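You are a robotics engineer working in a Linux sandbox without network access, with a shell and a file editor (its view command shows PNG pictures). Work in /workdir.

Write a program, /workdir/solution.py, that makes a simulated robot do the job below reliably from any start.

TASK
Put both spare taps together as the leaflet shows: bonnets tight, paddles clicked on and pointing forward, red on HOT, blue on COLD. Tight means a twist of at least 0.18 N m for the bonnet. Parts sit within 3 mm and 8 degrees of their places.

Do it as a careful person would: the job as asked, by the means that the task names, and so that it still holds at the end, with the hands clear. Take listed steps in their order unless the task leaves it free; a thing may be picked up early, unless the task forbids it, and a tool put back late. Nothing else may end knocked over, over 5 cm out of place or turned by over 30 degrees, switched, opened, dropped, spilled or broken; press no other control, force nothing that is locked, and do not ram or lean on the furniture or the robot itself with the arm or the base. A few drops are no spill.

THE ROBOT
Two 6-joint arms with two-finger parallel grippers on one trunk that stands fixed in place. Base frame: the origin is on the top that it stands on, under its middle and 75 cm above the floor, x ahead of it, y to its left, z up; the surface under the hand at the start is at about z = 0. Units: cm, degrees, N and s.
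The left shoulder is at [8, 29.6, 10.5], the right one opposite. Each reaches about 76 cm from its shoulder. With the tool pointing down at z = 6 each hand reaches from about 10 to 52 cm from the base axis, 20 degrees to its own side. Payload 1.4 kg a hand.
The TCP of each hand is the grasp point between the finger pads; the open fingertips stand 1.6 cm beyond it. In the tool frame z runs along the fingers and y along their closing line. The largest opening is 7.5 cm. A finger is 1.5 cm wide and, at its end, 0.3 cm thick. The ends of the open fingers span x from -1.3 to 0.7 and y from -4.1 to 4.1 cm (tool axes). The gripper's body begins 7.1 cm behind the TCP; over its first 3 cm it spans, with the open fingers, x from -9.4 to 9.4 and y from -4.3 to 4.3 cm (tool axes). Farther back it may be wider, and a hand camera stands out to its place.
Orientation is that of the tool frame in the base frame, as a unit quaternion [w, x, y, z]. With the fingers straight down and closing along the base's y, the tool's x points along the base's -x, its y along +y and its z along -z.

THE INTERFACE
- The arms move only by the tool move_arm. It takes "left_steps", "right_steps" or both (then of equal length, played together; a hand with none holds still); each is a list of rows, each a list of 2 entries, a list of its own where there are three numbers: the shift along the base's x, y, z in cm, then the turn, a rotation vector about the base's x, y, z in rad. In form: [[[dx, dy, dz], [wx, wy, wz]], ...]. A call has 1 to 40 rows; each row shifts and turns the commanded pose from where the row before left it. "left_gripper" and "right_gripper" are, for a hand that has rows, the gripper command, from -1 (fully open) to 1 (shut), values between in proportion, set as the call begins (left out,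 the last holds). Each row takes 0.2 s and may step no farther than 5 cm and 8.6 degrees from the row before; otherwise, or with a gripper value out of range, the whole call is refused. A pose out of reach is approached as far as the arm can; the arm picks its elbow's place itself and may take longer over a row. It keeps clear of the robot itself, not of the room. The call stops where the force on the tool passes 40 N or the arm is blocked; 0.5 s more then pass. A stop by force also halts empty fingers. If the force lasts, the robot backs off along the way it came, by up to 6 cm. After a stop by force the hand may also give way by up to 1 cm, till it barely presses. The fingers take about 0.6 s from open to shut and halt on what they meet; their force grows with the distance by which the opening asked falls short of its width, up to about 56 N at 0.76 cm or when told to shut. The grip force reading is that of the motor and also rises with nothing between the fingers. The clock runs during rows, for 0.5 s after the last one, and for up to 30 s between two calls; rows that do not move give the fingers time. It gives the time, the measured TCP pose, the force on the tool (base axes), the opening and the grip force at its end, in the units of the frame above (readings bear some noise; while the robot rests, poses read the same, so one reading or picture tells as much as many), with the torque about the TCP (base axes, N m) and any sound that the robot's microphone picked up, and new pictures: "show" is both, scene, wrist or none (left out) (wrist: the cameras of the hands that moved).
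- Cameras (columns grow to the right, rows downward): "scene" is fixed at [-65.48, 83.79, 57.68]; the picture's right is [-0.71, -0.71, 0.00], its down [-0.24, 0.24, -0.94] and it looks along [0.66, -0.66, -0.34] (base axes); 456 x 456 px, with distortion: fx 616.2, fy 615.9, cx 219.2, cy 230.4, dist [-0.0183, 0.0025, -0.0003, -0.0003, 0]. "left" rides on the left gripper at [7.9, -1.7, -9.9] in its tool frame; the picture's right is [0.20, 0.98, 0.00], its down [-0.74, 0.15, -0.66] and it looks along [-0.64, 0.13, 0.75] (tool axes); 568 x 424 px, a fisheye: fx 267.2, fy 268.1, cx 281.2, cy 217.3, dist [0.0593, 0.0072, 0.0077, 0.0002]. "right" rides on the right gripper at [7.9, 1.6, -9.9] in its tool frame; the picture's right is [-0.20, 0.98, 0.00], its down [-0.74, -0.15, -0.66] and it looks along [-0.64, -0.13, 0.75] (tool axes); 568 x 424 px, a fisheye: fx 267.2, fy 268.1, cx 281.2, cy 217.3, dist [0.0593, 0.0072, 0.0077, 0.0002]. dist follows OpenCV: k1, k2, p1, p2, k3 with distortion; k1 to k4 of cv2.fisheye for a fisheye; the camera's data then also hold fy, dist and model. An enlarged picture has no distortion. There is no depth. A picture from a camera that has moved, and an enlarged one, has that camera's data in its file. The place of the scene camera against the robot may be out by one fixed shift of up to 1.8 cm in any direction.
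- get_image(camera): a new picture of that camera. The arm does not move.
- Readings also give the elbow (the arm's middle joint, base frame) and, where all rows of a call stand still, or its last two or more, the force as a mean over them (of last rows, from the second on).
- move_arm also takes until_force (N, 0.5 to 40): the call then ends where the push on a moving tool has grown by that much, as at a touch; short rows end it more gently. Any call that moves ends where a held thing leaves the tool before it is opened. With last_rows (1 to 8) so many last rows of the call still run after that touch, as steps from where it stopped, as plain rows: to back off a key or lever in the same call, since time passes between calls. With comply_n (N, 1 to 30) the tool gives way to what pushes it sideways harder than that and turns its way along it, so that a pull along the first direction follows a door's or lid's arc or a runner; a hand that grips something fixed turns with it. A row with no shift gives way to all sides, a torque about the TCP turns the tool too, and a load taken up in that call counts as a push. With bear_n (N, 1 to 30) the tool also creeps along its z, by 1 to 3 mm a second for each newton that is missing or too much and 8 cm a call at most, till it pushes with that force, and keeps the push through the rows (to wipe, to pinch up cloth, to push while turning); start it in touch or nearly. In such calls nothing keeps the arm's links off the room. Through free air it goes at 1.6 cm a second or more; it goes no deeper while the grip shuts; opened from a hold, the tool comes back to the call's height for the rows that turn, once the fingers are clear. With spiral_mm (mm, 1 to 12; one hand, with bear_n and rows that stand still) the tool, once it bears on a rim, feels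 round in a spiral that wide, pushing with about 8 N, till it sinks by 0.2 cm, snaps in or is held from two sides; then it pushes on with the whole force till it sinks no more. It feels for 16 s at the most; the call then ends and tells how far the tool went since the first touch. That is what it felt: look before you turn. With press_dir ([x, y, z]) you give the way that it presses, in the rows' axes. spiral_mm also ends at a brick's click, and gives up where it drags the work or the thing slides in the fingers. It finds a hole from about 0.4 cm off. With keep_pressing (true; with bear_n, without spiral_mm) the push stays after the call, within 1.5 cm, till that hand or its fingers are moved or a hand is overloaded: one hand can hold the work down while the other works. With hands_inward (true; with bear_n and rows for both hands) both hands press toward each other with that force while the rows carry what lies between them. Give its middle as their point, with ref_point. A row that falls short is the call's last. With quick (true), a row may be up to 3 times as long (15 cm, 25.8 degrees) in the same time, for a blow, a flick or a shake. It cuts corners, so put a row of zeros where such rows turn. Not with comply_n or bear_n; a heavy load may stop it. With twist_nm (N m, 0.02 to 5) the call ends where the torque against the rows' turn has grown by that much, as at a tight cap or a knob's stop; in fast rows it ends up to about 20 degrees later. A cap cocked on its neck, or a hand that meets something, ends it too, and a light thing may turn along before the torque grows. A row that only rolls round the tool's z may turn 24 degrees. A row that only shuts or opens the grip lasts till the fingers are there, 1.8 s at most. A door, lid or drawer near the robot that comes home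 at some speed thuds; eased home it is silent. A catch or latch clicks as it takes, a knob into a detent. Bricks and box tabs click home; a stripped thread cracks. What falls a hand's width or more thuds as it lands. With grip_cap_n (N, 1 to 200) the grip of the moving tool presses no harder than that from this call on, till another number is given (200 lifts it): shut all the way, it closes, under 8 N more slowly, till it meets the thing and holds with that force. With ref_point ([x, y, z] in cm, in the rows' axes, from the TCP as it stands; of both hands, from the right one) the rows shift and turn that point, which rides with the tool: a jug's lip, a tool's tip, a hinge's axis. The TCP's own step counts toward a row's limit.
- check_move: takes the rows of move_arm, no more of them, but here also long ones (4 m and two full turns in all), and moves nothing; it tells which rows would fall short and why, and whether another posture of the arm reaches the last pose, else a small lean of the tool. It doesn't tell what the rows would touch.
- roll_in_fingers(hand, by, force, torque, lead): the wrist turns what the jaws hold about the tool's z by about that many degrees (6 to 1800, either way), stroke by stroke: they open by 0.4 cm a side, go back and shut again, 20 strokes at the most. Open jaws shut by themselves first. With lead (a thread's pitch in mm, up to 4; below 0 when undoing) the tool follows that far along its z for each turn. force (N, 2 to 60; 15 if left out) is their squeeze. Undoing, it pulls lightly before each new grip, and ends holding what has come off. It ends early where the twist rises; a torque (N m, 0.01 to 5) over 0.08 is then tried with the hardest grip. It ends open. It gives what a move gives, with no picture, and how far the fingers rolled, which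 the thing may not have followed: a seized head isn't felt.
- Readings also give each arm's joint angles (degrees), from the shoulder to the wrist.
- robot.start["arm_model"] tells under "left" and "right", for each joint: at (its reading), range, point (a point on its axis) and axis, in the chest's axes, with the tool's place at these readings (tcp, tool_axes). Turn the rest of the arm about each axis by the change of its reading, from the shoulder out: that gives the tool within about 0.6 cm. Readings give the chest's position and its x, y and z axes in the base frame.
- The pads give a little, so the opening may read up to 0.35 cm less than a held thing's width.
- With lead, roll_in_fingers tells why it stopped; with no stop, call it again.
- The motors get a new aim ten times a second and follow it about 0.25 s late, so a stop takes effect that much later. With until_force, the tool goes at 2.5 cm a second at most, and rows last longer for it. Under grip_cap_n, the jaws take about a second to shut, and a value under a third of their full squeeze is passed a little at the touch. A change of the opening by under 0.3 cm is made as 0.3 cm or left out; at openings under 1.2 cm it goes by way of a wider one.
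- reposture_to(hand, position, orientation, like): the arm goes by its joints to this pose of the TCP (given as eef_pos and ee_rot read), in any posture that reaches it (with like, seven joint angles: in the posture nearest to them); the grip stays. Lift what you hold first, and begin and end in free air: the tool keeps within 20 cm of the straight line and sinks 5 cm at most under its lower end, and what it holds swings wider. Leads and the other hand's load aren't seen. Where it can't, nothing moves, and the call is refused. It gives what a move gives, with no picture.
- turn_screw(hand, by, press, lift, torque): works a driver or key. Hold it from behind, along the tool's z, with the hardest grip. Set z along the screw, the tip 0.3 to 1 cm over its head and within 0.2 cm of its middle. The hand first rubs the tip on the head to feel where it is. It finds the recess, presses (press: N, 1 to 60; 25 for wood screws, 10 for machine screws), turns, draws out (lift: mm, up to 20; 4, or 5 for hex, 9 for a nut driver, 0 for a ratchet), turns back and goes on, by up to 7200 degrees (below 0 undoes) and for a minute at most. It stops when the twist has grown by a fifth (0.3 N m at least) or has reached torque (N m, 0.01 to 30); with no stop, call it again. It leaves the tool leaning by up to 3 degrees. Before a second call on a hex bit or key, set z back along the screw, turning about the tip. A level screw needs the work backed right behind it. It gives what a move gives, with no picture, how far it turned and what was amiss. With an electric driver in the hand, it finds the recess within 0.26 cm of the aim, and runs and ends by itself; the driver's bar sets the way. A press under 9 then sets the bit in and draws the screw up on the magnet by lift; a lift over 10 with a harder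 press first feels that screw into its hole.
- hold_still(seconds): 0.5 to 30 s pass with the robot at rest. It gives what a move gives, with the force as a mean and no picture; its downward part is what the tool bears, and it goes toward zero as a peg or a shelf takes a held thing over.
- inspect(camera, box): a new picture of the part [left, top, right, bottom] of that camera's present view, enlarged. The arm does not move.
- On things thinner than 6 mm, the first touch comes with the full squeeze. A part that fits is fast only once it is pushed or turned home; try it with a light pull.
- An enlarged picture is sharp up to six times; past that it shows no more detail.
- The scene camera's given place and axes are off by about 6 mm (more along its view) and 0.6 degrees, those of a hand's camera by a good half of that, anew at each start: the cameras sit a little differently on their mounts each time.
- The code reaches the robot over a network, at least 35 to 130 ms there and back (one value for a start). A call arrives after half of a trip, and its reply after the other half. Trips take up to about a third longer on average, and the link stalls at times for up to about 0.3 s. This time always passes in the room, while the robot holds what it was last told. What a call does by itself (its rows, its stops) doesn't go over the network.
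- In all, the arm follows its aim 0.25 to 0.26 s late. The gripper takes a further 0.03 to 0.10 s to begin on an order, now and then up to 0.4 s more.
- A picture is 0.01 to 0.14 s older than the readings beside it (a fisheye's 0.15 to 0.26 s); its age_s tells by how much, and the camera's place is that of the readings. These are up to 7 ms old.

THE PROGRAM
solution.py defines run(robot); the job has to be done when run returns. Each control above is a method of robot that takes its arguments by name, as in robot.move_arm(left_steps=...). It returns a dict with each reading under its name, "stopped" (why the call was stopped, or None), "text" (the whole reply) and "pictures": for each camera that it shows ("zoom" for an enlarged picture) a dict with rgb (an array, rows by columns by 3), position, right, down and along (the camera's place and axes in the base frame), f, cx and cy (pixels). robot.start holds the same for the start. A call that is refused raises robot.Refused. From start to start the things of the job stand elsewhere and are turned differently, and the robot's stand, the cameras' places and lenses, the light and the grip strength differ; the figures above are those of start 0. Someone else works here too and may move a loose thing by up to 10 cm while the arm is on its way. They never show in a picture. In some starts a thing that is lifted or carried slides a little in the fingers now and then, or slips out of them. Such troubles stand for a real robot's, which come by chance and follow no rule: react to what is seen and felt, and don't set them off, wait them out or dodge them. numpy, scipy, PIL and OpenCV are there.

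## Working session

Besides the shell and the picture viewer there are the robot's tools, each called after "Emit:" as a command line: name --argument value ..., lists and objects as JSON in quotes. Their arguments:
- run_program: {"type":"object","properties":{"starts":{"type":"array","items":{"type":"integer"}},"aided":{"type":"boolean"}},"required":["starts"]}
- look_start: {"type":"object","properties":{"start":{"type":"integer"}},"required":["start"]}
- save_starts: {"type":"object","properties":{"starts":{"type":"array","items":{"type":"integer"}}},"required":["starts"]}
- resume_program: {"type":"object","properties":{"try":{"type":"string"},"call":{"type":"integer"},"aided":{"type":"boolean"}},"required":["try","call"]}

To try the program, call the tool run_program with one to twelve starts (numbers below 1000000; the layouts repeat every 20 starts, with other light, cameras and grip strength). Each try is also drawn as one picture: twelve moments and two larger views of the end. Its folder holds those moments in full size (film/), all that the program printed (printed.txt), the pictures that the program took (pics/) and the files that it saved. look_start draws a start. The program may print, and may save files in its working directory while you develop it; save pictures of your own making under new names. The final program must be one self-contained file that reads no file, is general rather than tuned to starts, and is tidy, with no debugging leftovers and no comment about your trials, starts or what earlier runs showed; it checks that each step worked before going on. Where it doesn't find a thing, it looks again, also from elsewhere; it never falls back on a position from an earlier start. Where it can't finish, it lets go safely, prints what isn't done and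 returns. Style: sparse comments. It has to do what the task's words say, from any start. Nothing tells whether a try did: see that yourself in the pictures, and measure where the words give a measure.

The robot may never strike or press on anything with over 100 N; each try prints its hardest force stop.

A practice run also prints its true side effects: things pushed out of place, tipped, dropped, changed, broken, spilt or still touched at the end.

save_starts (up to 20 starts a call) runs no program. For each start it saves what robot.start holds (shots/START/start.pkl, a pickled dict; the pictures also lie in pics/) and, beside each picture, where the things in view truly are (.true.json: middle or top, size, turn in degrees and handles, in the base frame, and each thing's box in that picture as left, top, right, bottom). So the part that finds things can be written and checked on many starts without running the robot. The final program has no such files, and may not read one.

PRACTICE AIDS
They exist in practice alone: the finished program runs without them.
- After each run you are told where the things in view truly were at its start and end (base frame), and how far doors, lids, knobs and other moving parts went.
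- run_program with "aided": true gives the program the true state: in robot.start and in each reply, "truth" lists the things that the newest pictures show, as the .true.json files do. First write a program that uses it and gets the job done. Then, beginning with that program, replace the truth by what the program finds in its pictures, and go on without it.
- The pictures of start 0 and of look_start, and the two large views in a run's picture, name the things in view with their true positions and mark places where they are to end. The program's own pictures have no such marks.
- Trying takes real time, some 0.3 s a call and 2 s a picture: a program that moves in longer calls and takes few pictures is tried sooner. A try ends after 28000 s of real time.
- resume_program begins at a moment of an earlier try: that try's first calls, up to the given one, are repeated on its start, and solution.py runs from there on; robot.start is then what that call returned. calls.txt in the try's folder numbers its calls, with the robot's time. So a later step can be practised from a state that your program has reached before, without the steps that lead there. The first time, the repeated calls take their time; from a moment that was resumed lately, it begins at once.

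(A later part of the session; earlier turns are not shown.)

```bash
cd /workdir; cat src/d_arm.py
```

```text
# ---------------------------------------------------------------- arms

JOINTS = [0, 1, 3, 4, 5, 6]
UPPER, FORE, WRIST = 26.41, 25.22, (-4.4, 0, -16.63)
# An arm's unknowns: joint offsets, their slopes, sag at shoulder and elbow, the camera's mount,
# a shift in the base's axes, one in the tool's, and a nudge of the tool that holds only near one posture.
ARM_DOUBT = np.r_[np.full(6, 2.0 * DEG), np.full(6, 0.007), 0.1 * DEG, 0.3 * DEG,
                  0.4, 0.4, 0.6, np.full(3, 0.4 * DEG), np.full(3, 3.0), 0.2, 0.05, 0.05,
                  np.full(3, 0.1), np.full(3, 0.3 * DEG)]
MOUNT, LOCAL = np.s_[14:20], np.s_[26:32]


def tool_turn(yaw, pitch=0.0):
    """Fingers down, their backs toward yaw; a positive pitch lowers the camera's side."""
    return turn(yaw * UP) @ turn([0, -pitch, 0]) @ DOWN


def yaw_of(T):
    return wrap(heading(T[:3, 1]) - np.pi / 2)


def pitch_of(T):
    fingers = T[:3, 2] @ tool_turn(yaw_of(T))
    return np.arctan2(-fingers[0], fingers[2])


class Arm:
    """One arm: its joint model, corrected by the unknowns x, and its moves in true coordinates."""

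    def __init__(self, link, name):
        self.link, self.name, self.side = link, name, SIDE[name]
        model, chest = link.last["arm_model"][name], np.array(link.last["chest position"])
        self.at = np.array(model["at"])[JOINTS] * DEG
        self.range = np.array(model["range"])[JOINTS] * DEG
        self.points = np.array(model["point"])[JOINTS] + chest
        self.axes = unit(np.array(model["axis"])[JOINTS])
        self.tool = pose(turn(rotvec(np.array(model["tool_axes"]).T)), model["tcp"] + chest)
        self.base = self.points[0] * [1, 1, 0]
        along = unit([-0.6435, 0.1315 * self.side, 0.754])
        down = unit(np.cross(along, [0.2003 * self.side, 0.9797, 0]))
        self.drawn_mount = pose(np.array([np.cross(down, along), down, along]).T, (7.9, -1.645 * self.side, -9.95))
        self.lens = link.last["pictures"][name]
        self.x = np.zeros(len(ARM_DOUBT))
        self.x[13] = 0.3 * DEG
        self.held = None  # a Thing, in the tool's axes
        self.shut = False

    def chain(self, q):
        T, axes, points = np.eye(4), [], []
        for a, p, d in zip(self.axes, self.points, q - self.at):
            axes.append(T[:3, :3] @ a)
            points.append(T[:3, :3] @ p + T[:3, 3])
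            R = turn(a * d)
            T = T @ pose(R, p - R @ p)
        return T @ self.tool, np.array(axes), np.array(points)

    def true_joints(self, q, x):
        T, axes, points = self.chain(q)
        masses = np.array([1.2, 1.0, 0.5, 0.8])
        middles = np.array([points[1:3].mean(0), points[2:4].mean(0), points[4], apply(T, (0, 0, -10))])
        load = [masses[j - 1:] @ np.cross(middles[j - 1:] - points[j], -0.0981 * UP) @ axes[j] for j in (1, 2)]
        sag = np.r_[0, x[12] * (load[0] - 5), x[13] * (load[1] - 4.5), 0, 0, 0]
        return q + x[:6] + x[6:12] * (q - [0.5, 0.2, 1.6, 1.2, 1.57, 0.3]) + sag

    def true_pose(self, q, read, x=None):
        x = self.x if x is None else x
        T = self.chain(self.true_joints(q, x))[0] @ inv(self.chain(q)[0]) @ read
        return nudged(shifted(T, x[20:23] + T[:3, :3] @ x[23:26]), x[LOCAL])

    def mount(self, x=None):
        return nudged(self.drawn_mount, (self.x if x is None else x)[MOUNT])

    def angles(self, T):
        """The joint angles of the drawn arm for a pose; beyond its reach, the elbow's is out of range."""
        wrist = apply(T, WRIST) - self.base
        swing = heading(wrist)
        R = turn(-swing * UP) @ T[:3, :3]
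        pitch, aside = np.arctan2(-R[0, 2], -R[2, 2]), np.arcsin(np.clip(R[1, 2], -1, 1))
        roll = heading((turn([0, pitch, 0]) @ turn([aside, 0, 0])).T @ -R[:, 0])
        r = np.hypot(*wrist[:2]) + 7.4 * np.sin(pitch) - 2.0
        z = wrist[2] + 7.4 * np.cos(pitch) - self.points[1, 2]
        bend = (r * r + z * z - UPPER ** 2 - FORE ** 2) / (2 * UPPER * FORE)
        elbow = np.arccos(max(bend, -1)) if bend < 0.97 else -1.0
        shoulder = np.arctan2(r, z) - np.arctan2(FORE * np.sin(elbow), UPPER + FORE * np.cos(elbow))
        elbow += 13.74 * DEG
        return np.array([-self.side * swing, shoulder, elbow, pitch - shoulder - elbow + np.pi,
                         np.pi / 2 + self.side * aside, self.side * roll])

    def within(self, q, margin):
        return bool(np.all((q > self.range[:, 0] + margin) & (q < self.range[:, 1] - margin)))

    def reaches(self, T, margin=2.5 * DEG):
        return self.within(self.angles(shifted(T, -self.x[20:23])) - self.x[:6], margin)

    def solve(self, T):
        """The joint readings at which the tool truly stands at T."""
        T = nudged(T, -self.x[LOCAL])
        wanted = self.angles(shifted(T, -self.x[20:23] - T[:3, :3] @ self.x[23:26]))
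        q = wanted - self.x[:6]
        for _ in range(3):
            q = q + wanted - self.angles(self.chain(self.true_joints(q, self.x))[0])
        if not self.within(q, -DEG):
            raise Trouble(f"the {self.name} arm cannot reach {np.round(T[:3, 3], 1)}")
        return q

    def reading(self, key):
        return self.link.last[f"{self.name}_{key}"]

    @property
    def joints(self):
        return np.array(self.reading("joint angles"))[JOINTS] * DEG

    @property
    def read_pose(self):
        return pose(Rotation.from_quat(np.roll(self.reading("ee_rot"), -1)).as_matrix(), self.reading("eef_pos"))

    @property
    def pose(self):
        return self.true_pose(self.joints, self.read_pose)

    @property
    def opening(self):
        return self.reading("opening")

    def command(self, T):
        """The pose to ask for so that the tool truly stands at T."""
        return self.chain(self.solve(T))[0]

    def steps(self, commands):
        pairs = zip([self.read_pose] + commands, commands)
        return [(b[:3, 3] - a[:3, 3], rotvec(b[:3, :3] @ a[:3, :3].T)) for a, b in pairs]

    def rows(self, path):
        rows = []
        for shift, spin in self.steps([self.command(T) for T in path]):
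            n = int(max(norm(shift) / 4.5, norm(spin) / (8.3 * DEG))) + 1
            rows += [[(shift / n).tolist(), (spin / n).tolist()]] * n
        return rows

    def spares_itself(self, path):
        """Asks the robot whether a path, and the room round its end, is clear of its own body."""
        if min(self.polar(T)[1] for T in path) > 20:
            return True
        end = shifted(path[-1], -self.x[20:23])
        inward = unit((self.base - end[:3, 3]) * [1, 1, 0])
        around = [shifted(end, 0.7 * (inward + s * np.cross(UP, inward))) for s in (1, -1)]
        commands = [self.command(T) for T in path[::-1][::len(path) // 30 + 1][::-1]] + around
        rows = [[shift.tolist(), spin.tolist()] for shift, spin in self.steps(commands)]
        return "body" not in self.link.call("check_move", **{f"{self.name}_steps": rows})["text"]

    def play(self, rows, opening=None, rest=0, **options):
        rows = rows + [[[0, 0, 0], [0, 0, 0]]] * rest
        if opening is not None:
            self.shut = opening == 0
            options[f"{self.name}_gripper"] = float(np.clip(1 - opening / 3.75, -1, 1))
        for i in range(0, len(rows), 40):
            reply = self.link.call("move_arm", **{f"{self.name}_steps": rows[i:i + 40]}, **options)
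            if reply["stopped"]:
                break
        return reply

    def line(self, goal):
        return between(self.pose, goal)

    def polar(self, T):
        """A pose as swing, radius and height about the arm's base, yaw against the swing, and lean."""
        p = T[:3, 3] - self.base
        lean = rotvec(T[:3, :3] @ tool_turn(yaw_of(T)).T) @ turn(yaw_of(T) * UP)
        return np.r_[heading(p), np.hypot(*p[:2]), p[2], wrap(yaw_of(T) - heading(p)), lean]

    def unpolar(self, c):
        R = turn((c[0] + c[3]) * UP) @ turn(c[4:]) @ DOWN
        return pose(R, self.base + [c[1] * np.cos(c[0]), c[1] * np.sin(c[0]), c[2]])

    def arc(self, start, goal):
        a, b = self.polar(start), self.polar(goal)
        d = b - a
        span = np.hypot(norm(d[1:3]), d[0] * max(a[1], b[1]))
        n = int(max(span / 2.2, (abs(d[0] + d[3]) + norm(d[4:])) / (5.2 * DEG))) + 1
        return [self.unpolar(a + d * t * t * (3 - 2 * t)) for t in np.arange(1, n + 1) / n]

    def move(self, path, rest=1, **options):
        reply = self.play(self.rows(path), rest=rest, **options)
        if reply["stopped"]:
            if "asked" not in reply["stopped"]:
                raise Trouble(reply["stopped"].split(";")[0])
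        elif "bear_n" not in options and norm(self.pose[:3, 3] - path[-1][:3, 3]) > 2.0:
            raise Trouble(f"the {self.name} arm fell short")
        return reply

    def settle(self, goal, within=0.07):
        """Steps toward a pose till the fingertips rest there."""
        for _ in range(2):
            miss = gap(goal, self.pose)
            if norm(miss[:2]) < within and abs(miss[2]) < 2 * within and norm(miss[3:]) < 0.8 * DEG:
                break
            self.move(self.line(goal))

    def headroom(self, T, rise):
        """A pose raised by rise, or as far as the arm reaches."""
        return next((U for U in (shifted(T, d * UP) for d in np.arange(rise, 0, -0.3)) if self.reaches(U, DEG)), T)

    def rise(self, by):
        self.move(self.line(self.headroom(self.pose, by)))

    def lower(self, path, force=4):
        """Follows a path downward till something lastingly resists. Gives the height left to go."""
        for attempt in range(3):
            z = self.pose[2, 3]
            reply = self.move([T for T in path[:-1] if T[2, 3] < z] + path[-1:], rest=0, until_force=force)
            left = self.pose[2, 3] - path[-1][2, 3]
            if not reply["stopped"] or left < 0.45 or (attempt and z - self.pose[2, 3] < 0.15):
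                break
        return left

    def close(self, force):
        self.play([], opening=0, rest=8, grip_cap_n=force)

    def open(self, opening):
        self.play([], opening=opening, rest=4)
        self.held = None

    def grips(self, kind):
        return 0.62 * kind.width - 0.1 < self.opening < kind.width + 0.3

    def view(self, picture, T=None):
        T = self.pose if T is None else T
        return View(picture, T @ self.mount(), placed(T, hand_solids(self.opening)))

    @property
    def load(self):
        return placed(self.pose, self.held.solids) if self.held else []

    def look(self):
        return self.view(self.link.call("get_image", camera=self.name)["pictures"][self.name])

    def enlarge(self, frame):
        return self.view(self.link.call("inspect", camera=self.name, box=frame)["pictures"]["zoom"])

    def zoom(self, point, radius):
        """An enlarged view of what lies within a radius of a point."""
        wide = self.view(self.lens)
        half = min(max(44.0, radius * wide.scale(point)), 110.0)
        u, v = np.clip(wide.project(point), half, wide.size - half)
        return self.enlarge([int(u - half), int(v - half), int(u + half), int(v + half)])

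    def eye_load(self):
        return self.zoom(apply(self.pose, self.held.middle), self.held.kind.radius + 0.9)


class Link:
    """The robot with its latest readings."""

    def __init__(self, robot):
        self.robot, self.last = robot, dict(robot.start)

    def call(self, name, **arguments):
        try:
            reply = getattr(self.robot, name)(**arguments)
        except self.robot.Refused as refusal:
            raise Trouble(f"{name} was refused: {refusal}") from None
        if name != "check_move":
            self.last.update(reply)
        return reply


class Calibration:
    """A Kalman filter over both arms' unknowns and the board's place (x, y, yaw)."""

    def __init__(self, arms):
        self.arms = arms
        self.place = np.zeros(3)
        self.P = np.diag(np.r_[ARM_DOUBT, ARM_DOUBT, 3.0, 3.0, 0.2] ** 2)
        for arm in arms:
            self.trust_fingertips(arm)

    @property
    def board(self):
        return pose(turn(self.place[2] * UP), (*self.place[:2], 0))

    def fix_board(self):
        """From now on the board stays where it is reckoned to be, and the arms' unknowns take up the rest."""
        self.P = self.P - self.P[:, -3:] @ np.linalg.solve(self.P[-3:, -3:], self.P[-3:])

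    def forget_nudge(self, arm):
        local = self.span(arm)[LOCAL]
        arm.x[LOCAL] = self.P[local] = self.P[:, local] = 0
        self.P[local, local] = ARM_DOUBT[LOCAL] ** 2

    def span(self, arm):
        n = len(ARM_DOUBT)
        return np.r_[np.arange(n) + n * self.arms.index(arm), np.arange(3) + 2 * n]

    def linearize(self, arm, model):
        x = np.r_[arm.x, self.place]
        T = model(x)
        H = np.zeros((6, len(self.P)))
        H[:, self.span(arm)] = np.array([gap(T, model(x + d * 1e-5)) for d in np.eye(len(x))]).T / 1e-5
        return T, H

    def update(self, H, miss, info, slack=(0,) * 6):
        info = np.linalg.solve(np.eye(6) + info * np.square(slack), info)
        gain = self.P @ H.T @ np.linalg.solve(np.eye(6) + info @ H @ self.P @ H.T, info)
        step = gain @ miss
        self.P = self.P - gain @ H @ self.P
        self.P = (self.P + self.P.T) / 2
        for arm in self.arms:
            arm.x = arm.x + step[self.span(arm)[:-3]]
        self.place = self.place + step[-3:]

    def trust_fingertips(self, arm):
        """In the middle of an arm's reach its fingertips lie near where they are read."""
        q = arm.solve(arm.unpolar(np.r_[-arm.side * 15 * DEG, 25, 5, 0, 0, 0, 0]))
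        read = arm.chain(q)[0]
        T, H = self.linearize(arm, lambda x: arm.true_pose(q, read, x[:-3]))
        self.update(H, gap(T, read), np.diag([8.0, 8.0, 8.0, 0, 0, 0]))

    def see_fingers(self, arm, views):
        """Finds the camera's mount from the outline of the open fingers."""
        _, H = self.linearize(arm, lambda x: inv(arm.mount(x[:-3])))
        shape, T = finger_outline(arm.opening), np.eye(4)
        for view in views:
            view.T, view.blocks = arm.mount(), []
        wide, *close = views
        tries = [shifted(T, d * unit(-wide.eye)) for d in (-0.8, -0.4, 0, 0.4, 0.8)]
        (shift, _), T = max(((wide.slide(shape, t, 24), t) for t in tries), key=lambda pair: pair[0][1])
        aim = wide.ray(wide.project(T[:3, 3]) + shift)
        T = pose(p=wide.eye + aim * norm(T[:3, 3] - wide.eye))
        spread = ARM_DOUBT[MOUNT] * [2, 2, 2, 1, 1, 1]
        T, info = fit([wide], shape, T, spread, (8, 5, 3, 2), prior=np.eye(4))
        if close:
            T, info = fit(close, shape, T, spread, (12, 8, 5, 4), prior=np.eye(4))
        support = min(view.support(shape, T, sigma=1.5) for view in close or [wide])
        if support > 0.4:
            self.update(H, gap(np.eye(4), T), info, np.r_[np.full(3, 0.01), np.full(3, 0.3 * DEG)])
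        return support

    def see_board(self, arm, view, shape, blocks=(), guess=None):
        """Fits the board's landmarks in a wide view and learns from them. Tells whether they fitted."""
        q, read = arm.joints, arm.read_pose

        def model(x):
            board = pose(turn(x[-1] * UP), (x[-3], x[-2], 0))
            return inv(arm.true_pose(q, read, x[:-3]) @ arm.mount(x[:-3])) @ board

        expected, H = self.linearize(arm, model)
        expected = view.T @ expected
        start = expected if guess is None else guess
        T, info = fit([view], shape, start, 4 * H @ self.P @ H.T, (12, 10, 8, 6, 4, 3, 2, 2), blocks, expected)
        agreement = view.agreement(shape, T, blocks)
        if len(agreement) < 25 or agreement.mean() < 0.55:
            return False
        self.update(H, gap(expected, T), info)
        view.T = arm.pose @ arm.mount()
        return True
```

```bash
cd /workdir; cat src/f_find.py src/g_plan.py
```

```text
# ---------------------------------------------------------------- finding things

TINTS = {"orange": (0.48, -0.03), "red": (0.66, -0.36), "blue": (-0.42, -0.12), "plain": (-0.04, 0.0), "green": (-0.1, 0.13)}


def tint_names(colours):
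    return np.array(list(TINTS))[norm(colours[..., None, :2] - np.array(list(TINTS.values()))).argmin(-1)]


def erase_board(view, scene):
    """Mutes the edges of the board and its label, and wipes off the lettering, which looks much like a spring."""
    view.known, view.cache = np.zeros((*view.rgb.shape[:2], 2), np.float32), {}
    for edge in moved(scene.board, np.vstack([TAG, BOARD, BOARD - [0, 0, 0.35, 0, 0, 0, 0]])[::4]):
        ends = view.project(edge[:3] + np.outer((-0.45, 0.45), edge[3:6]))
        if view.inside(ends, -20).all():
            a = 2 * heading(ends[1] - ends[0])
            cv2.line(view.known, *ends.round().astype(int).tolist(), (-np.cos(a), -np.sin(a)), int(0.2 * view.scale(edge[:3])) + 9)
    corners = apply(scene.board, [(-12.15, -2.9, 0.5), (-10.75, -2.9, 0.5), (-10.75, 2.9, 0.5), (-12.15, 2.9, 0.5)])
    label = cv2.fillPoly(np.zeros(view.rgb.shape[:2], np.uint8), [view.project(corners).clip(-2000, 2000).astype(np.int32)], 1) > 0
    if label.sum() > 200:
        size = 2 * int(0.3 * view.scale(corners.mean(0))) + 3
        paper = label & (cv2.medianBlur(view.rgb, size).mean(2) > 0.65 * np.percentile(view.rgb[label].mean(1), 80))
        wiped = cv2.morphologyEx(view.rgb, cv2.MORPH_CLOSE, np.ones((size // 2, size // 2)))
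        view.rgb = np.where(paper[..., None], wiped, view.rgb)


def seeds(view, scene, blocks):
    """Pixels round which sharp edges run all ways that the board does not explain, or colour shows."""
    step = 0.16
    frame = np.array([(0, 0), (1, 0), (0, 1), (1, 1)]) * view.size
    corners = apply(inv(scene.board), view.on_plane(frame, BOARD_TOP))[:, :2].clip((-24, -50), (14.5, 50))
    x, y = np.meshgrid(*(np.arange(a, b + step, step) for a, b in zip(corners.min(0), corners.max(0))))
    points = apply(scene.board, np.dstack([x, y, np.full(x.shape, BOARD_TOP)]))
    uv = view.project(points)
    free = view.inside(uv) & ~scene.on_robot(points)
    studs = [s for thing in scene.studs() for s in thing.solids]
    free[free] = ~hidden(points[free], view.eye, view.blocks + blocks + studs, 0.3)
    busy = 0.15 * cv2.GaussianBlur(1.0 * free * (norm(chroma(view.sample(uv, 1.5))) > 0.35), (0, 0), 0.8 / step)
    for sigma in (1.0, 1.5):
        grain = view.grain(sigma, fine=True)
        edges = view.sample(uv, 0, np.dstack([grain, norm(grain)]) * (norm(grain) ** 2)[..., None])
        edges = cv2.GaussianBlur(edges * free[..., None], (0, 0), 0.55 / step)
        busy += (edges[..., 2] - 0.75 * norm(edges[..., :2])) / 2
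    peaks = (busy >= cv2.dilate(busy, np.ones((11, 11)))) & (busy > 0.05)
    return uv[peaks][np.argsort(-busy[peaks])[:24]]


def refine(view, kind, T, doubt, blocks=(), reaches=(8, 6, 4, 3, 3)):
    """Fits a resting thing. doubt is in its place (level, in height), its yaw and its tilt."""
    level, height, yaw, tilt = doubt
    if kind.round and abs(T[2, 2]) > 0.9:
        yaw = 1e-3
    spread = carried(inv(T) @ pose(p=apply(T, kind.middle)), [level, level, height, tilt, tilt, yaw])
    return fit([view], kind.shape, T, spread, reaches, blocks)[0]


def slid(view, shape, T, middle, reach, blocks=()):
    """A pose shifted on the level by up to about reach, to where the shape meets the picture's edges best."""
    centre = apply(T, middle)
    scale = view.scale(centre)
    sigma = (1.0 if shape.wiry else 2.0) + 0.5 * (scale > 35)
    shift, support = view.slide(shape, T, 8 * np.ceil(reach * scale / 8), blocks, sigma)
    return shifted(T, view.on_plane(view.project(centre) + shift, centre[2]) - centre), support


def judged(view, kind, T, blocks):
    agreement = view.agreement(kind.shape, T, blocks, kind.shape.blur)
    uv = view.outline(kind.shape, T, blocks)[1]
    spots = len(np.unique(np.round(uv / (0.14 * view.scale(T[:3, 3]))), axis=0))
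    return Thing(kind, T, agreement.mean(), (agreement.mean() - kind.least + 0.15) * spots * (0.5 if kind.shape.wiry else 1))


def match(view, scene, kind, pixel, leans, reach, blocks):
    """The resting Thing of a kind that best explains the edges near a pixel, or None."""
    point = scene.grounded(view.on_plane(pixel, scene.floor(view.on_plane(pixel, 1.0)) + min(kind.height / 2, 1.3)))
    tries = [slid(view, kind.shape, kind.resting(R, point), kind.middle, reach, blocks) for R in kind.postures(leans)]
    found = []
    for T, support in sorted(tries, key=lambda pair: -pair[1])[:3]:
        if support > 0.6 * kind.least:
            centre = apply(T, kind.middle)
            lift = scene.floor(apply(T, kind.grips[1] * UP)) - point[2]
            T = shifted(T, view.on_plane(view.project(centre), centre[2] + lift) - centre)
            T = refine(view, kind, T, (0.5, 0.12, 0.15, 0.002 if kind.round else 0.05), blocks, (6, 4, 3))
            thing = judged(view, kind, T, blocks)
            if thing.score > kind.least and covers(view, thing, pixel, 0.4):
                tint = tint_names(view.tint(kind.shape, T, blocks))
                if tint == kind.tint or (tint, kind.shape) in (("green", STEM), ("green", SPRING)):
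                    found.append(thing)
    return strongest(found)


def covers(view, thing, pixel, margin):
    return hidden(view.on_plane(pixel, -1.0)[None], view.eye, thing.solids, margin)[0]


def shown(view, thing, blocks):
    """The share of a thing that a view would show."""
    points = apply(thing.T, thing.kind.skin)
    return np.mean(view.inside(view.project(points)) & ~hidden(points, view.eye, view.blocks + blocks, 0.0))


def sight(view, scene, wanted=None):
    """All the parts that an enlarged view shows. A wanted kind is looked for on the holder's plate as well."""
    erase_board(view, scene)
    found, blocks = [], scene.blocks()
    for pixel in seeds(view, scene, blocks[1:] if wanted else blocks):
        if any(covers(view, thing, pixel, 0.25) for thing in found):
            continue
        patch = pixel + 0.6 * view.scale(view.on_plane(pixel, 1.0)) * np.mgrid[-1:1:7j, -1:1:7j].reshape(2, -1).T
        names = tint_names(chroma(view.sample(patch, 1.5)))
        tints = [t for t in ("orange", "red", "blue") if np.mean(names == t) > 0.15] or ["plain"]
        kinds = [kind for kind in KINDS.values() if kind.tint in tints]
        if wanted and scene.floor(view.on_plane(pixel, PLATE_TOP), 0.5) == PLATE_TOP:
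            kinds = [wanted]
        hiding = blocks + [s for thing in found for s in thing.solids]
        best = strongest(match(view, scene, kind, pixel, kind.leans[:1], kind.radius + 0.2, hiding) for kind in kinds)
        if best is None or best.score < best.kind.least + 0.15:
            best = strongest([best] + [match(view, scene, kind, pixel, kind.leans[1:], kind.radius + 0.2, hiding) for kind in kinds])
        if best and not any(norm(best.middle - other.middle) < 1.0 for other in found + scene.studs()):
            found.append(best)
    return [thing for thing in found if shown(view, thing, blocks) > 0.6 and not scene.on_robot(thing.middle)]


def relocate(view, scene, thing, reach):
    """A resting thing as a close view shows it near where it was, or None."""
    kind, T = thing.kind, thing.T
    erase_board(view, scene)
    blocks = scene.blocks() + [s for other in scene.things if other is not thing and other.score > 0.6 for s in other.solids]
    T = slid(view, kind.shape, T, kind.middle, reach, blocks)[0]
    T = refine(view, kind, T, (0.5, 0.05 if kind.shape.wiry else 0.15, 0.15, 0.002 if kind.round else 0.06), blocks)
    seen = judged(view, kind, T, blocks)
    return seen if seen.score > 0.75 * kind.least else None


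def find_held(view, arm, lifted, blocks=()):
    """Measures how the part sits in the fingers. Tells whether it was seen.

    Closing on it may have moved it on the level; once lifted, it may have slid down or swung.
    """
    tool, kind = arm.pose, arm.held.kind
    shape = Squeezed(CUP, (arm.opening + 0.05) / kind.width) if kind.shape is CUP else kind.shape
    pivot, before = pose(tool_turn(yaw_of(tool)), apply(tool, (0, 0, 1.15))), tool @ arm.held.T
    shifts = np.outer(np.arange(-1.2, 1.21, 0.075), -UP) if lifted else np.outer(np.arange(-0.45, 0.46, 0.075), pivot[:3, 0])
    swings = np.array([0, 4, -4, 9, -9, 15, -15, 22, -22, 30, -30, 39, -39] if lifted else [0]) * DEG

    def score(T):
        return view.support(shape, T, blocks, shape.blur)

    def merit(way):
        return score(shifted(about(pivot, [0, way[1], 0]) @ before, way[0])) - 0.08 * norm(way[0]) - 0.3 * abs(way[1])

    shift, swing = max(itertools.product(shifts, swings), key=merit)
    T = shifted(about(pivot, [0, swing, 0]) @ before, shift)
    doubt = [0.015, 0.02, 0.1] if lifted else [0.15, 0.02, 0.015]
    tilt = np.array([0.5, 0.3 if shape.wiry else 2 if lifted else 0.7, 1 if kind.round else 5]) * DEG
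    T = fit([view], shape, T, carried(inv(T) @ pivot, [*doubt, *tilt]), (7, 5, 4, 3), blocks)[0]
    if lifted and score(T) < score(before) + 0.05:
        T = before
    arm.held.score = score(T)
    if arm.held.score < 0.8 * kind.least:
        return False
    arm.held.T = inv(tool) @ T
    return True


def find_tap(view, scene, name, tap, blocks):
    """The pose of a tap's foot, from a close view of its body or, once that is on, of its bonnet; or None."""
    fitted = scene.fitted[name]
    shape, height = (BONNET, KINDS["bonnet"].seat) if KINDS["bonnet"] in fitted else (TAP, 0.0)
    blocks = blocks + [s for kind in fitted if kind.shape is not shape for s in placed(shifted(tap, kind.seat * UP), kind.shape.solids)]
    T = slid(view, shape, shifted(tap, height * UP), (0, 0, 6.5 - height), 0.6, blocks)[0]
    T = fit([view], shape, T, [0.5, 0.5, 0.07, 0.003, 0.003, 0.001], (8, 6, 4, 3, 3), blocks)[0]
    if view.support(shape, T, blocks, 1.5) < 0.45:
        return None
    return pose(tap[:3, :3], apply(T, (0, 0, 6.5 - height)) - 6.5 * UP)


def find_bonnet(view, scene, name, tap):
    """The pose of a tap's foot and the height of its bonnet, wherever that is on the thread."""
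    blocks = placed(shifted(tap, KINDS["valve stem"].seat * UP), STEM.solids)
    both = [Shape([moved(pose(p=z * UP), BONNET.fixed), TAP.fixed], [(1.69, z, z + 2.55), *TAP.walls]) for z in np.arange(5.9, 7.0, 0.15)]
    (T, _), shape = max(((slid(view, shape, tap, 7 * UP, 0.5, blocks), shape) for shape in both), key=lambda pair: pair[0][1])
    bonnet = shifted(T, shape.walls[0][1] * UP)
    T = fit([view], TAP, T, [0.1, 0.1, 0.05, 0.003, 0.003, 0.001], (6, 4, 3, 3), placed(bonnet, BONNET.solids))[0]
    bonnet[:2, 3] = apply(T, 6.5 * UP)[:2]
    bonnet = fit([view], BONNET, bonnet, [0.03, 0.03, 0.3, 0.01, 0.01, 0.001], (8, 6, 4, 3, 3), blocks)[0]
    if view.support(BONNET, bonnet, blocks, 1.5) < 0.45:
        raise Trouble(f"the {name} bonnet is not to be seen")
    return pose(tap[:3, :3], (*bonnet[:2, 3], T[2, 3])), bonnet[2, 3] - T[2, 3]


def find_on_tap(view, scene, kind, name, tap):
    """A part of a kind that sits on a tap, upright or askew, or None."""
    blocks = scene.mouth(name, tap)
    askew = [turn(a * UP) @ [t * DEG, 0, 0] for a in np.arange(8) * np.pi / 4 for t in (13, 26, 39)]
    for tilts, step, level, least in (([np.zeros(3)], 0.08, 0.05 if kind.round else 0.2, kind.least), (askew, 0.2, 0.2, 0.55)):
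        feet = [tap @ pose(turn(np.pi * UP), z * UP) for z in np.arange(kind.seat - 0.2, kind.entry + 0.1, step)]
        poses = [about(shifted(T, kind.middle[2] * UP), tilt) @ T for T in feet for tilt in tilts]
        T = strongest(judged(view, kind, T, blocks) for T in poses).T
        seen = judged(view, kind, refine(view, kind, T, (level, 0.2, 0.15, level / 2), blocks, (12, 8, 6, 4, 3)), blocks)
        if seen.score > least and tint_names(view.tint(kind.shape, seen.T, blocks)) == kind.tint:
            return seen
    return None

# ---------------------------------------------------------------- planning

HOVER = 4.5
RELAY = 1.0
PITCHES = np.array([0, 15, -15, 30, -31, 46]) * DEG
FINGERTIP = np.array([(0.68, 0, 1.55), (-0.58, 0, 1.55)])
# A pose G of an arm with a part held in it: to pick that up, to fit it on a tap, or to put it down.
Step = collections.namedtuple("Step", "cost arm G held tap source", defaults=(None, None))


class Router:
    """Finds clear paths."""

    def __init__(self, scene):
        self.scene = scene

    def route(self, arm, goal, opening):
        """A clear path to a pose, as low as the things on the way allow."""
        start, points, fingers = arm.pose, self.scene.obstacles(), finger_sweep(0.0, round(opening, 1))
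        load, hang = [], 1.7
        if arm.held:
            load, hang = arm.held.solids, max(hang, apply(arm.held.T, arm.held.kind.skin)[:, 2].max())
        ends = [self.scene.room(arm, T, points, fingers, load) for T in (start, goal)]
        for margin, tuck, level in itertools.product((1.0, 0.3), (0, 6, -5, 12), (6.3, 9, 12.3)):
            path = self.lifted(arm, start, goal, level + hang, tuck)
            needed = [min(margin, *(end - 0.1 + 0.15 * margin * norm(T[:2, 3] - E[:2, 3]) for end, E in zip(ends, (start, goal))))
                      for T in path]
            if path and all(self.scene.room(arm, T, points, fingers, load) >= n for T, n in zip(path, needed)):
                if arm.spares_itself(path):
                    return path
        raise Trouble(f"the {arm.name} arm finds no clear way")

    def lifted(self, arm, start, goal, z, tuck):
        """The arc between two poses, raised toward a height as far as the arm reaches, and tucked in halfway."""
        arc, path = [start] + arm.arc(start, goal), []
        if norm(goal[:2, 3] - start[:2, 3]) < 2.5 and not tuck:
            z = 0.0
        for i, T in enumerate(arc):
            bulge = np.sin(np.pi * i / (len(arc) - 1)) ** 2
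            T = arm.unpolar(arm.polar(T) - bulge * np.r_[0, tuck, 0, 0, 0, 8 * DEG * (tuck > 0), 0])
            rises = np.r_[np.arange(z - T[2, 3], 0, -0.8), 0, -0.4, -1, -2]
            T = next((U for U in (shifted(T, d * UP) for d in rises) if arm.reaches(U, DEG)), None)
            if T is None:
                return []
            path.append(T)
        return between(start, path[0]) + path[1:] + between(path[-1], goal)

    def lookout(self, arm, point, roll=0.0):
        """A pose from which the hand's camera sees a point clear of the fingers."""
        yaw, points = heading(point - arm.base) + roll, self.scene.obstacles()
        for pitch, z in itertools.product(np.array([0, 12, 24, 36]) * DEG, (16, 14)):
            R = tool_turn(yaw, pitch)
            lens = R @ arm.drawn_mount[:3, 3]
            reach = (z + lens[2]) * np.tan(pitch + 20 * DEG)
            c = arm.polar(pose(R, np.r_[point[:2] - reach * np.array([np.cos(yaw), np.sin(yaw)]) - lens[:2], z]))
            T = arm.unpolar(np.r_[c[0], max(c[1], 20.5), c[2:]])
            if c[1] < 31 and arm.reaches(T) and self.scene.room(arm, T, points, finger_sweep(0.0, 7.5)) > 1:
                return T
        return None


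def holds(thing, yaws):
    """The ways to hold a resting part: tool poses, each with the part in the tool's axes and a cost."""
    kind, T = thing.kind, thing.T
    lean = angle(T[:3, 2], UP)
    standing = np.sin(lean) < 0.5
    if not kind.round:
        level = T[:3, :3] @ turn([0, 0 if lean < 1 else -kind.leans[1], 0])
        frames = [(T, level @ turn(np.pi * UP), 0.0), (T, level, 1.5)]
    elif standing:
        frames = [(pose(turn(yaw * UP) @ turn([0, np.pi * (lean > 1), 0]), T[:3, 3]), turn(yaw * UP), 0.0) for yaw in yaws]
    else:
        ends = [(T[:3, 2], T[:3, 3])] + [(-T[:3, 2], apply(T, kind.height * UP))] * kind.shape.wiry
        frames = []
        for (axis, foot), s in itertools.product(ends, (1, -1)):
            level = turn(heading(s * axis) * UP)
            frames.append((pose(level @ turn([0, s * angle(axis, UP), 0]), foot), level, 0.0))
    for (T, level, cost), pitch in itertools.product(frames, PITCHES):
        R = level @ tool_turn(0, pitch)
        anchor = (0.5 * np.sin(pitch) * standing - 0.25 * (cost > 0), 0, 1.15)
        G = pose(R, apply(T, kind.grips[int(lean > 0.8)] * UP) - R @ anchor)
        yield G, Thing(kind, inv(G) @ T), cost + abs(pitch) / (20 * DEG)


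def simplest(steps):
    """The best of the Steps that steps(relays) gives, with no more relays than it takes to get an easy one."""
    found = []
    for relays in range(4):
        found += filter(None, steps(relays))
        if found and (relays or min(step.cost for step in found) < 5):
            return min(found, key=lambda step: step.cost)
    raise Trouble("no way found to get the part onto a tap")


class Plan:
    """Finds how a part gets onto one of some taps, by way of as few places to put it down as possible."""

    def __init__(self, scene, arms, kind, taps, source=None, setbacks=0):
        self.scene, self.arms, self.kind, self.taps = scene, arms, kind, taps
        self.least = 0.1 if setbacks < 4 else -0.05
        self.whim, self.dice = min(0.6 * setbacks, 2.0), np.random.default_rng(setbacks)
        self.points = scene.obstacles(skip=source)
        self.blocks = scene.blocks()
        self.fingers = finger_sweep(kind.width, kind.gape)
        self.known = {}

    def remembered(self, find, arm, thing, relays):
        key = (find.__name__, arm, relays, *np.round(thing.T[:3].ravel() * 12))
            self.known[key] = find(arm, thing, relays)

    def strain(self, arm, G):
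        """How far a pose lies from the arm's comfort; infinite out of reach. After setbacks, chance varies the choice."""
        p = G[:3, 3] - arm.base
        radius, roll = np.hypot(*p[:2]), abs(wrap(yaw_of(G) - heading(p)))
        if radius > 56 or not arm.reaches(G):
            return np.inf
        stretch = max(radius - 32, 20 - radius, 0) / 8
        return 0.5 * roll + 3 * max(roll - 100 * DEG, 0) + stretch + self.whim * self.dice.random()

    def squeeze(self, arm, G, rise):
        """How tight the straight way down to a pose is; infinite where it is barred or out of reach."""
        tips = apply(G, np.vstack([FINGERTIP + [0, y * self.kind.gape / 2, 0] for y in (1, -1)]))
        room = (tips[:, 2] - self.scene.floor(tips)).min() + 0.6
        if room < 0.66 or not arm.reaches(shifted(G, rise * UP)):
            return np.inf
        for up in (0, rise / 2, rise):
            room = min(room, self.scene.room(arm, shifted(G, up * UP), self.points, self.fingers))
            if room < self.least:
                return np.inf
        return 5 * max(0.65 - room, 0)

    def cheapest(self, options, price, more=0.05):
        """The best Step that price makes of the options. Each begins with its cost so far; more is sure to be added."""
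        best = None
        for cost, *option in sorted(options, key=lambda option: option[0]):
            if cost >= (best.cost - more if best else np.inf):
                break
            step = price(cost, *option)
            if step and step.cost < (best.cost if best else np.inf):
                if self.spared(step):
                    best = step
        return best

    def spared(self, step):
        return step.arm.spares_itself([shifted(step.G, HOVER * UP), step.G][step.tap is not None:])

    def pickup(self, arm, thing, relays):
        """The best grasp of a resting part, with one arm or (None) either."""
        def price(cost, arm, G, held):
            own = clearance(apply(held.T, self.kind.skin), finger_sweep(self.kind.width + 0.05, self.kind.gape))
            if own < -0.04 or not (relays or self.remembered(self.onward, arm, held, 0)):
                return None
            tips = apply(G, FINGERTIP)
            lift = max(0.0, self.scene.floor(thing.middle) + 0.15 - tips[:, 2].min()) if thing.T[2, 2] < 0.9 else 0.0
            G, held = shifted(G, lift * UP), Thing(self.kind, inv(shifted(G, lift * UP)) @ G @ held.T)
            cost += self.squeeze(arm, G, HOVER)
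            onward = cost < np.inf and self.remembered(self.onward, arm, held, relays)
            if not onward:
                return None
            eyes = [apply(G, arm.drawn_mount[:3, 3]) + up * UP for up in (0, HOVER)]
            unseen = sum(hidden(thing.middle[None], eye, self.blocks, 0.6)[0] for eye in eyes)
            return Step(cost + onward.cost + 3 * unseen, arm, G, held, source=thing)

        options = []
        for hand in [arm] if arm else self.arms:
            yaws = heading(thing.middle - hand.base) + np.arange(-120, 121, 15) * DEG
            options += [(cost + self.strain(hand, G), hand, G, held) for G, held, cost in holds(thing, yaws)]
        return self.cheapest(options, price, 0.3 + (RELAY + 2) * relays)

    def onward(self, arm, held, relays):
        return self.putdown(arm, held, relays) if relays else self.fitting(arm, held)

    def fitting(self, arm, held):
        """The best pose that holds a part over a tap, at the height where it is let go."""
        def price(cost, G, name):
            rise = self.kind.entry + 0.7 - self.kind.release
            cost += self.squeeze(arm, shifted(G, 0.3 * UP), rise - 0.3)
            return Step(cost, arm, G, held, name)

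        options = []
        for name in self.taps:
            seat = self.scene.seat(self.kind, name, self.kind.release)
            yaws = heading(seat[:3, 3] - arm.base) + np.pi + np.arange(-90, 91, 15) * DEG if self.kind.round else [0]
            for G in (seat @ pose(turn(yaw * UP)) @ inv(held.T) for yaw in yaws):
                if G[2, 2] < -np.cos(22 * DEG):
                    options.append((1.6 * self.strain(arm, G), G, name))
        return self.cheapest(options, price)

    def spots(self):
        """Free places on the board, the roomiest first."""
        x, y = np.meshgrid(np.arange(-10, 9, 1.0), np.arange(-26, 26.1, 1.0))
        keep = ((x > -9) | (np.abs(y) > 7)) & (np.maximum(np.abs(x) + 2, np.abs(y) - 3) > 7)
        spots = apply(self.scene.board, np.c_[x[keep], y[keep], np.full(keep.sum(), BOARD_TOP)])
        room = cKDTree(self.points[self.points[:, 2] > 0.6, :2]).query(spots[:, :2])[0] - self.kind.radius
        chosen = []
        for i in np.argsort(-room):
            if room[i] > 1.0 and min(norm(spots[i] - arm.base) for arm in self.arms) > 22 and all(norm(spots[i] - spot) > 3.9 for spot, _ in chosen):
                chosen.append((spots[i], 0.3 * max(3.5 - room[i], 0)))
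        return chosen

    def rests(self, arm, held):
        """The ways to put a held part down: a cost, the tool's pose, and the part as it will rest."""
        kind = self.kind
        for lean in {*kind.leans, *(-kind.leans * kind.round)}:
            posture = turn([0, lean, 0])
            R = posture @ held.T[:3, :3].T
            pitch = pitch_of(pose(R))
            short = np.clip(pitch, PITCHES.min(), PITCHES.max() + 3 * DEG) - pitch
            if abs(short) > kind.topple:
                continue
            for (spot, cost), yaw in itertools.product(self.spots, np.arange(0, 360, 30) * DEG):
                spin = turn(yaw * UP)
                G = kind.resting(spin @ R @ turn([0, -short, 0]) @ held.T[:3, :3], spot) @ inv(held.T)
                plain = kind.round and abs(np.sin(lean)) < 0.1
                rest = Thing(kind, kind.resting(posture if plain else spin @ posture, spot))
                reach = min(norm(spot - self.scene.tap(name)[:3, 3]) for name in self.taps)
                yield cost + self.strain(arm, G) + reach / 25 + abs(short) / kind.topple + (abs(lean) > 0.1), G, rest

    def putdown(self, arm, held, relays):
        """A good place to put a held part down, from which it gets on with one relay less (any place, at -1)."""
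        def price(cost, G, rest):
            onward = relays < 0 or self.remembered(self.pickup, None, rest, relays - 1)
            return onward and Step(cost + RELAY + getattr(onward, "cost", 0) + self.squeeze(arm, G, HOVER), arm, G, held)

        return self.cheapest(self.rests(arm, held), price, RELAY + 1.0)
```

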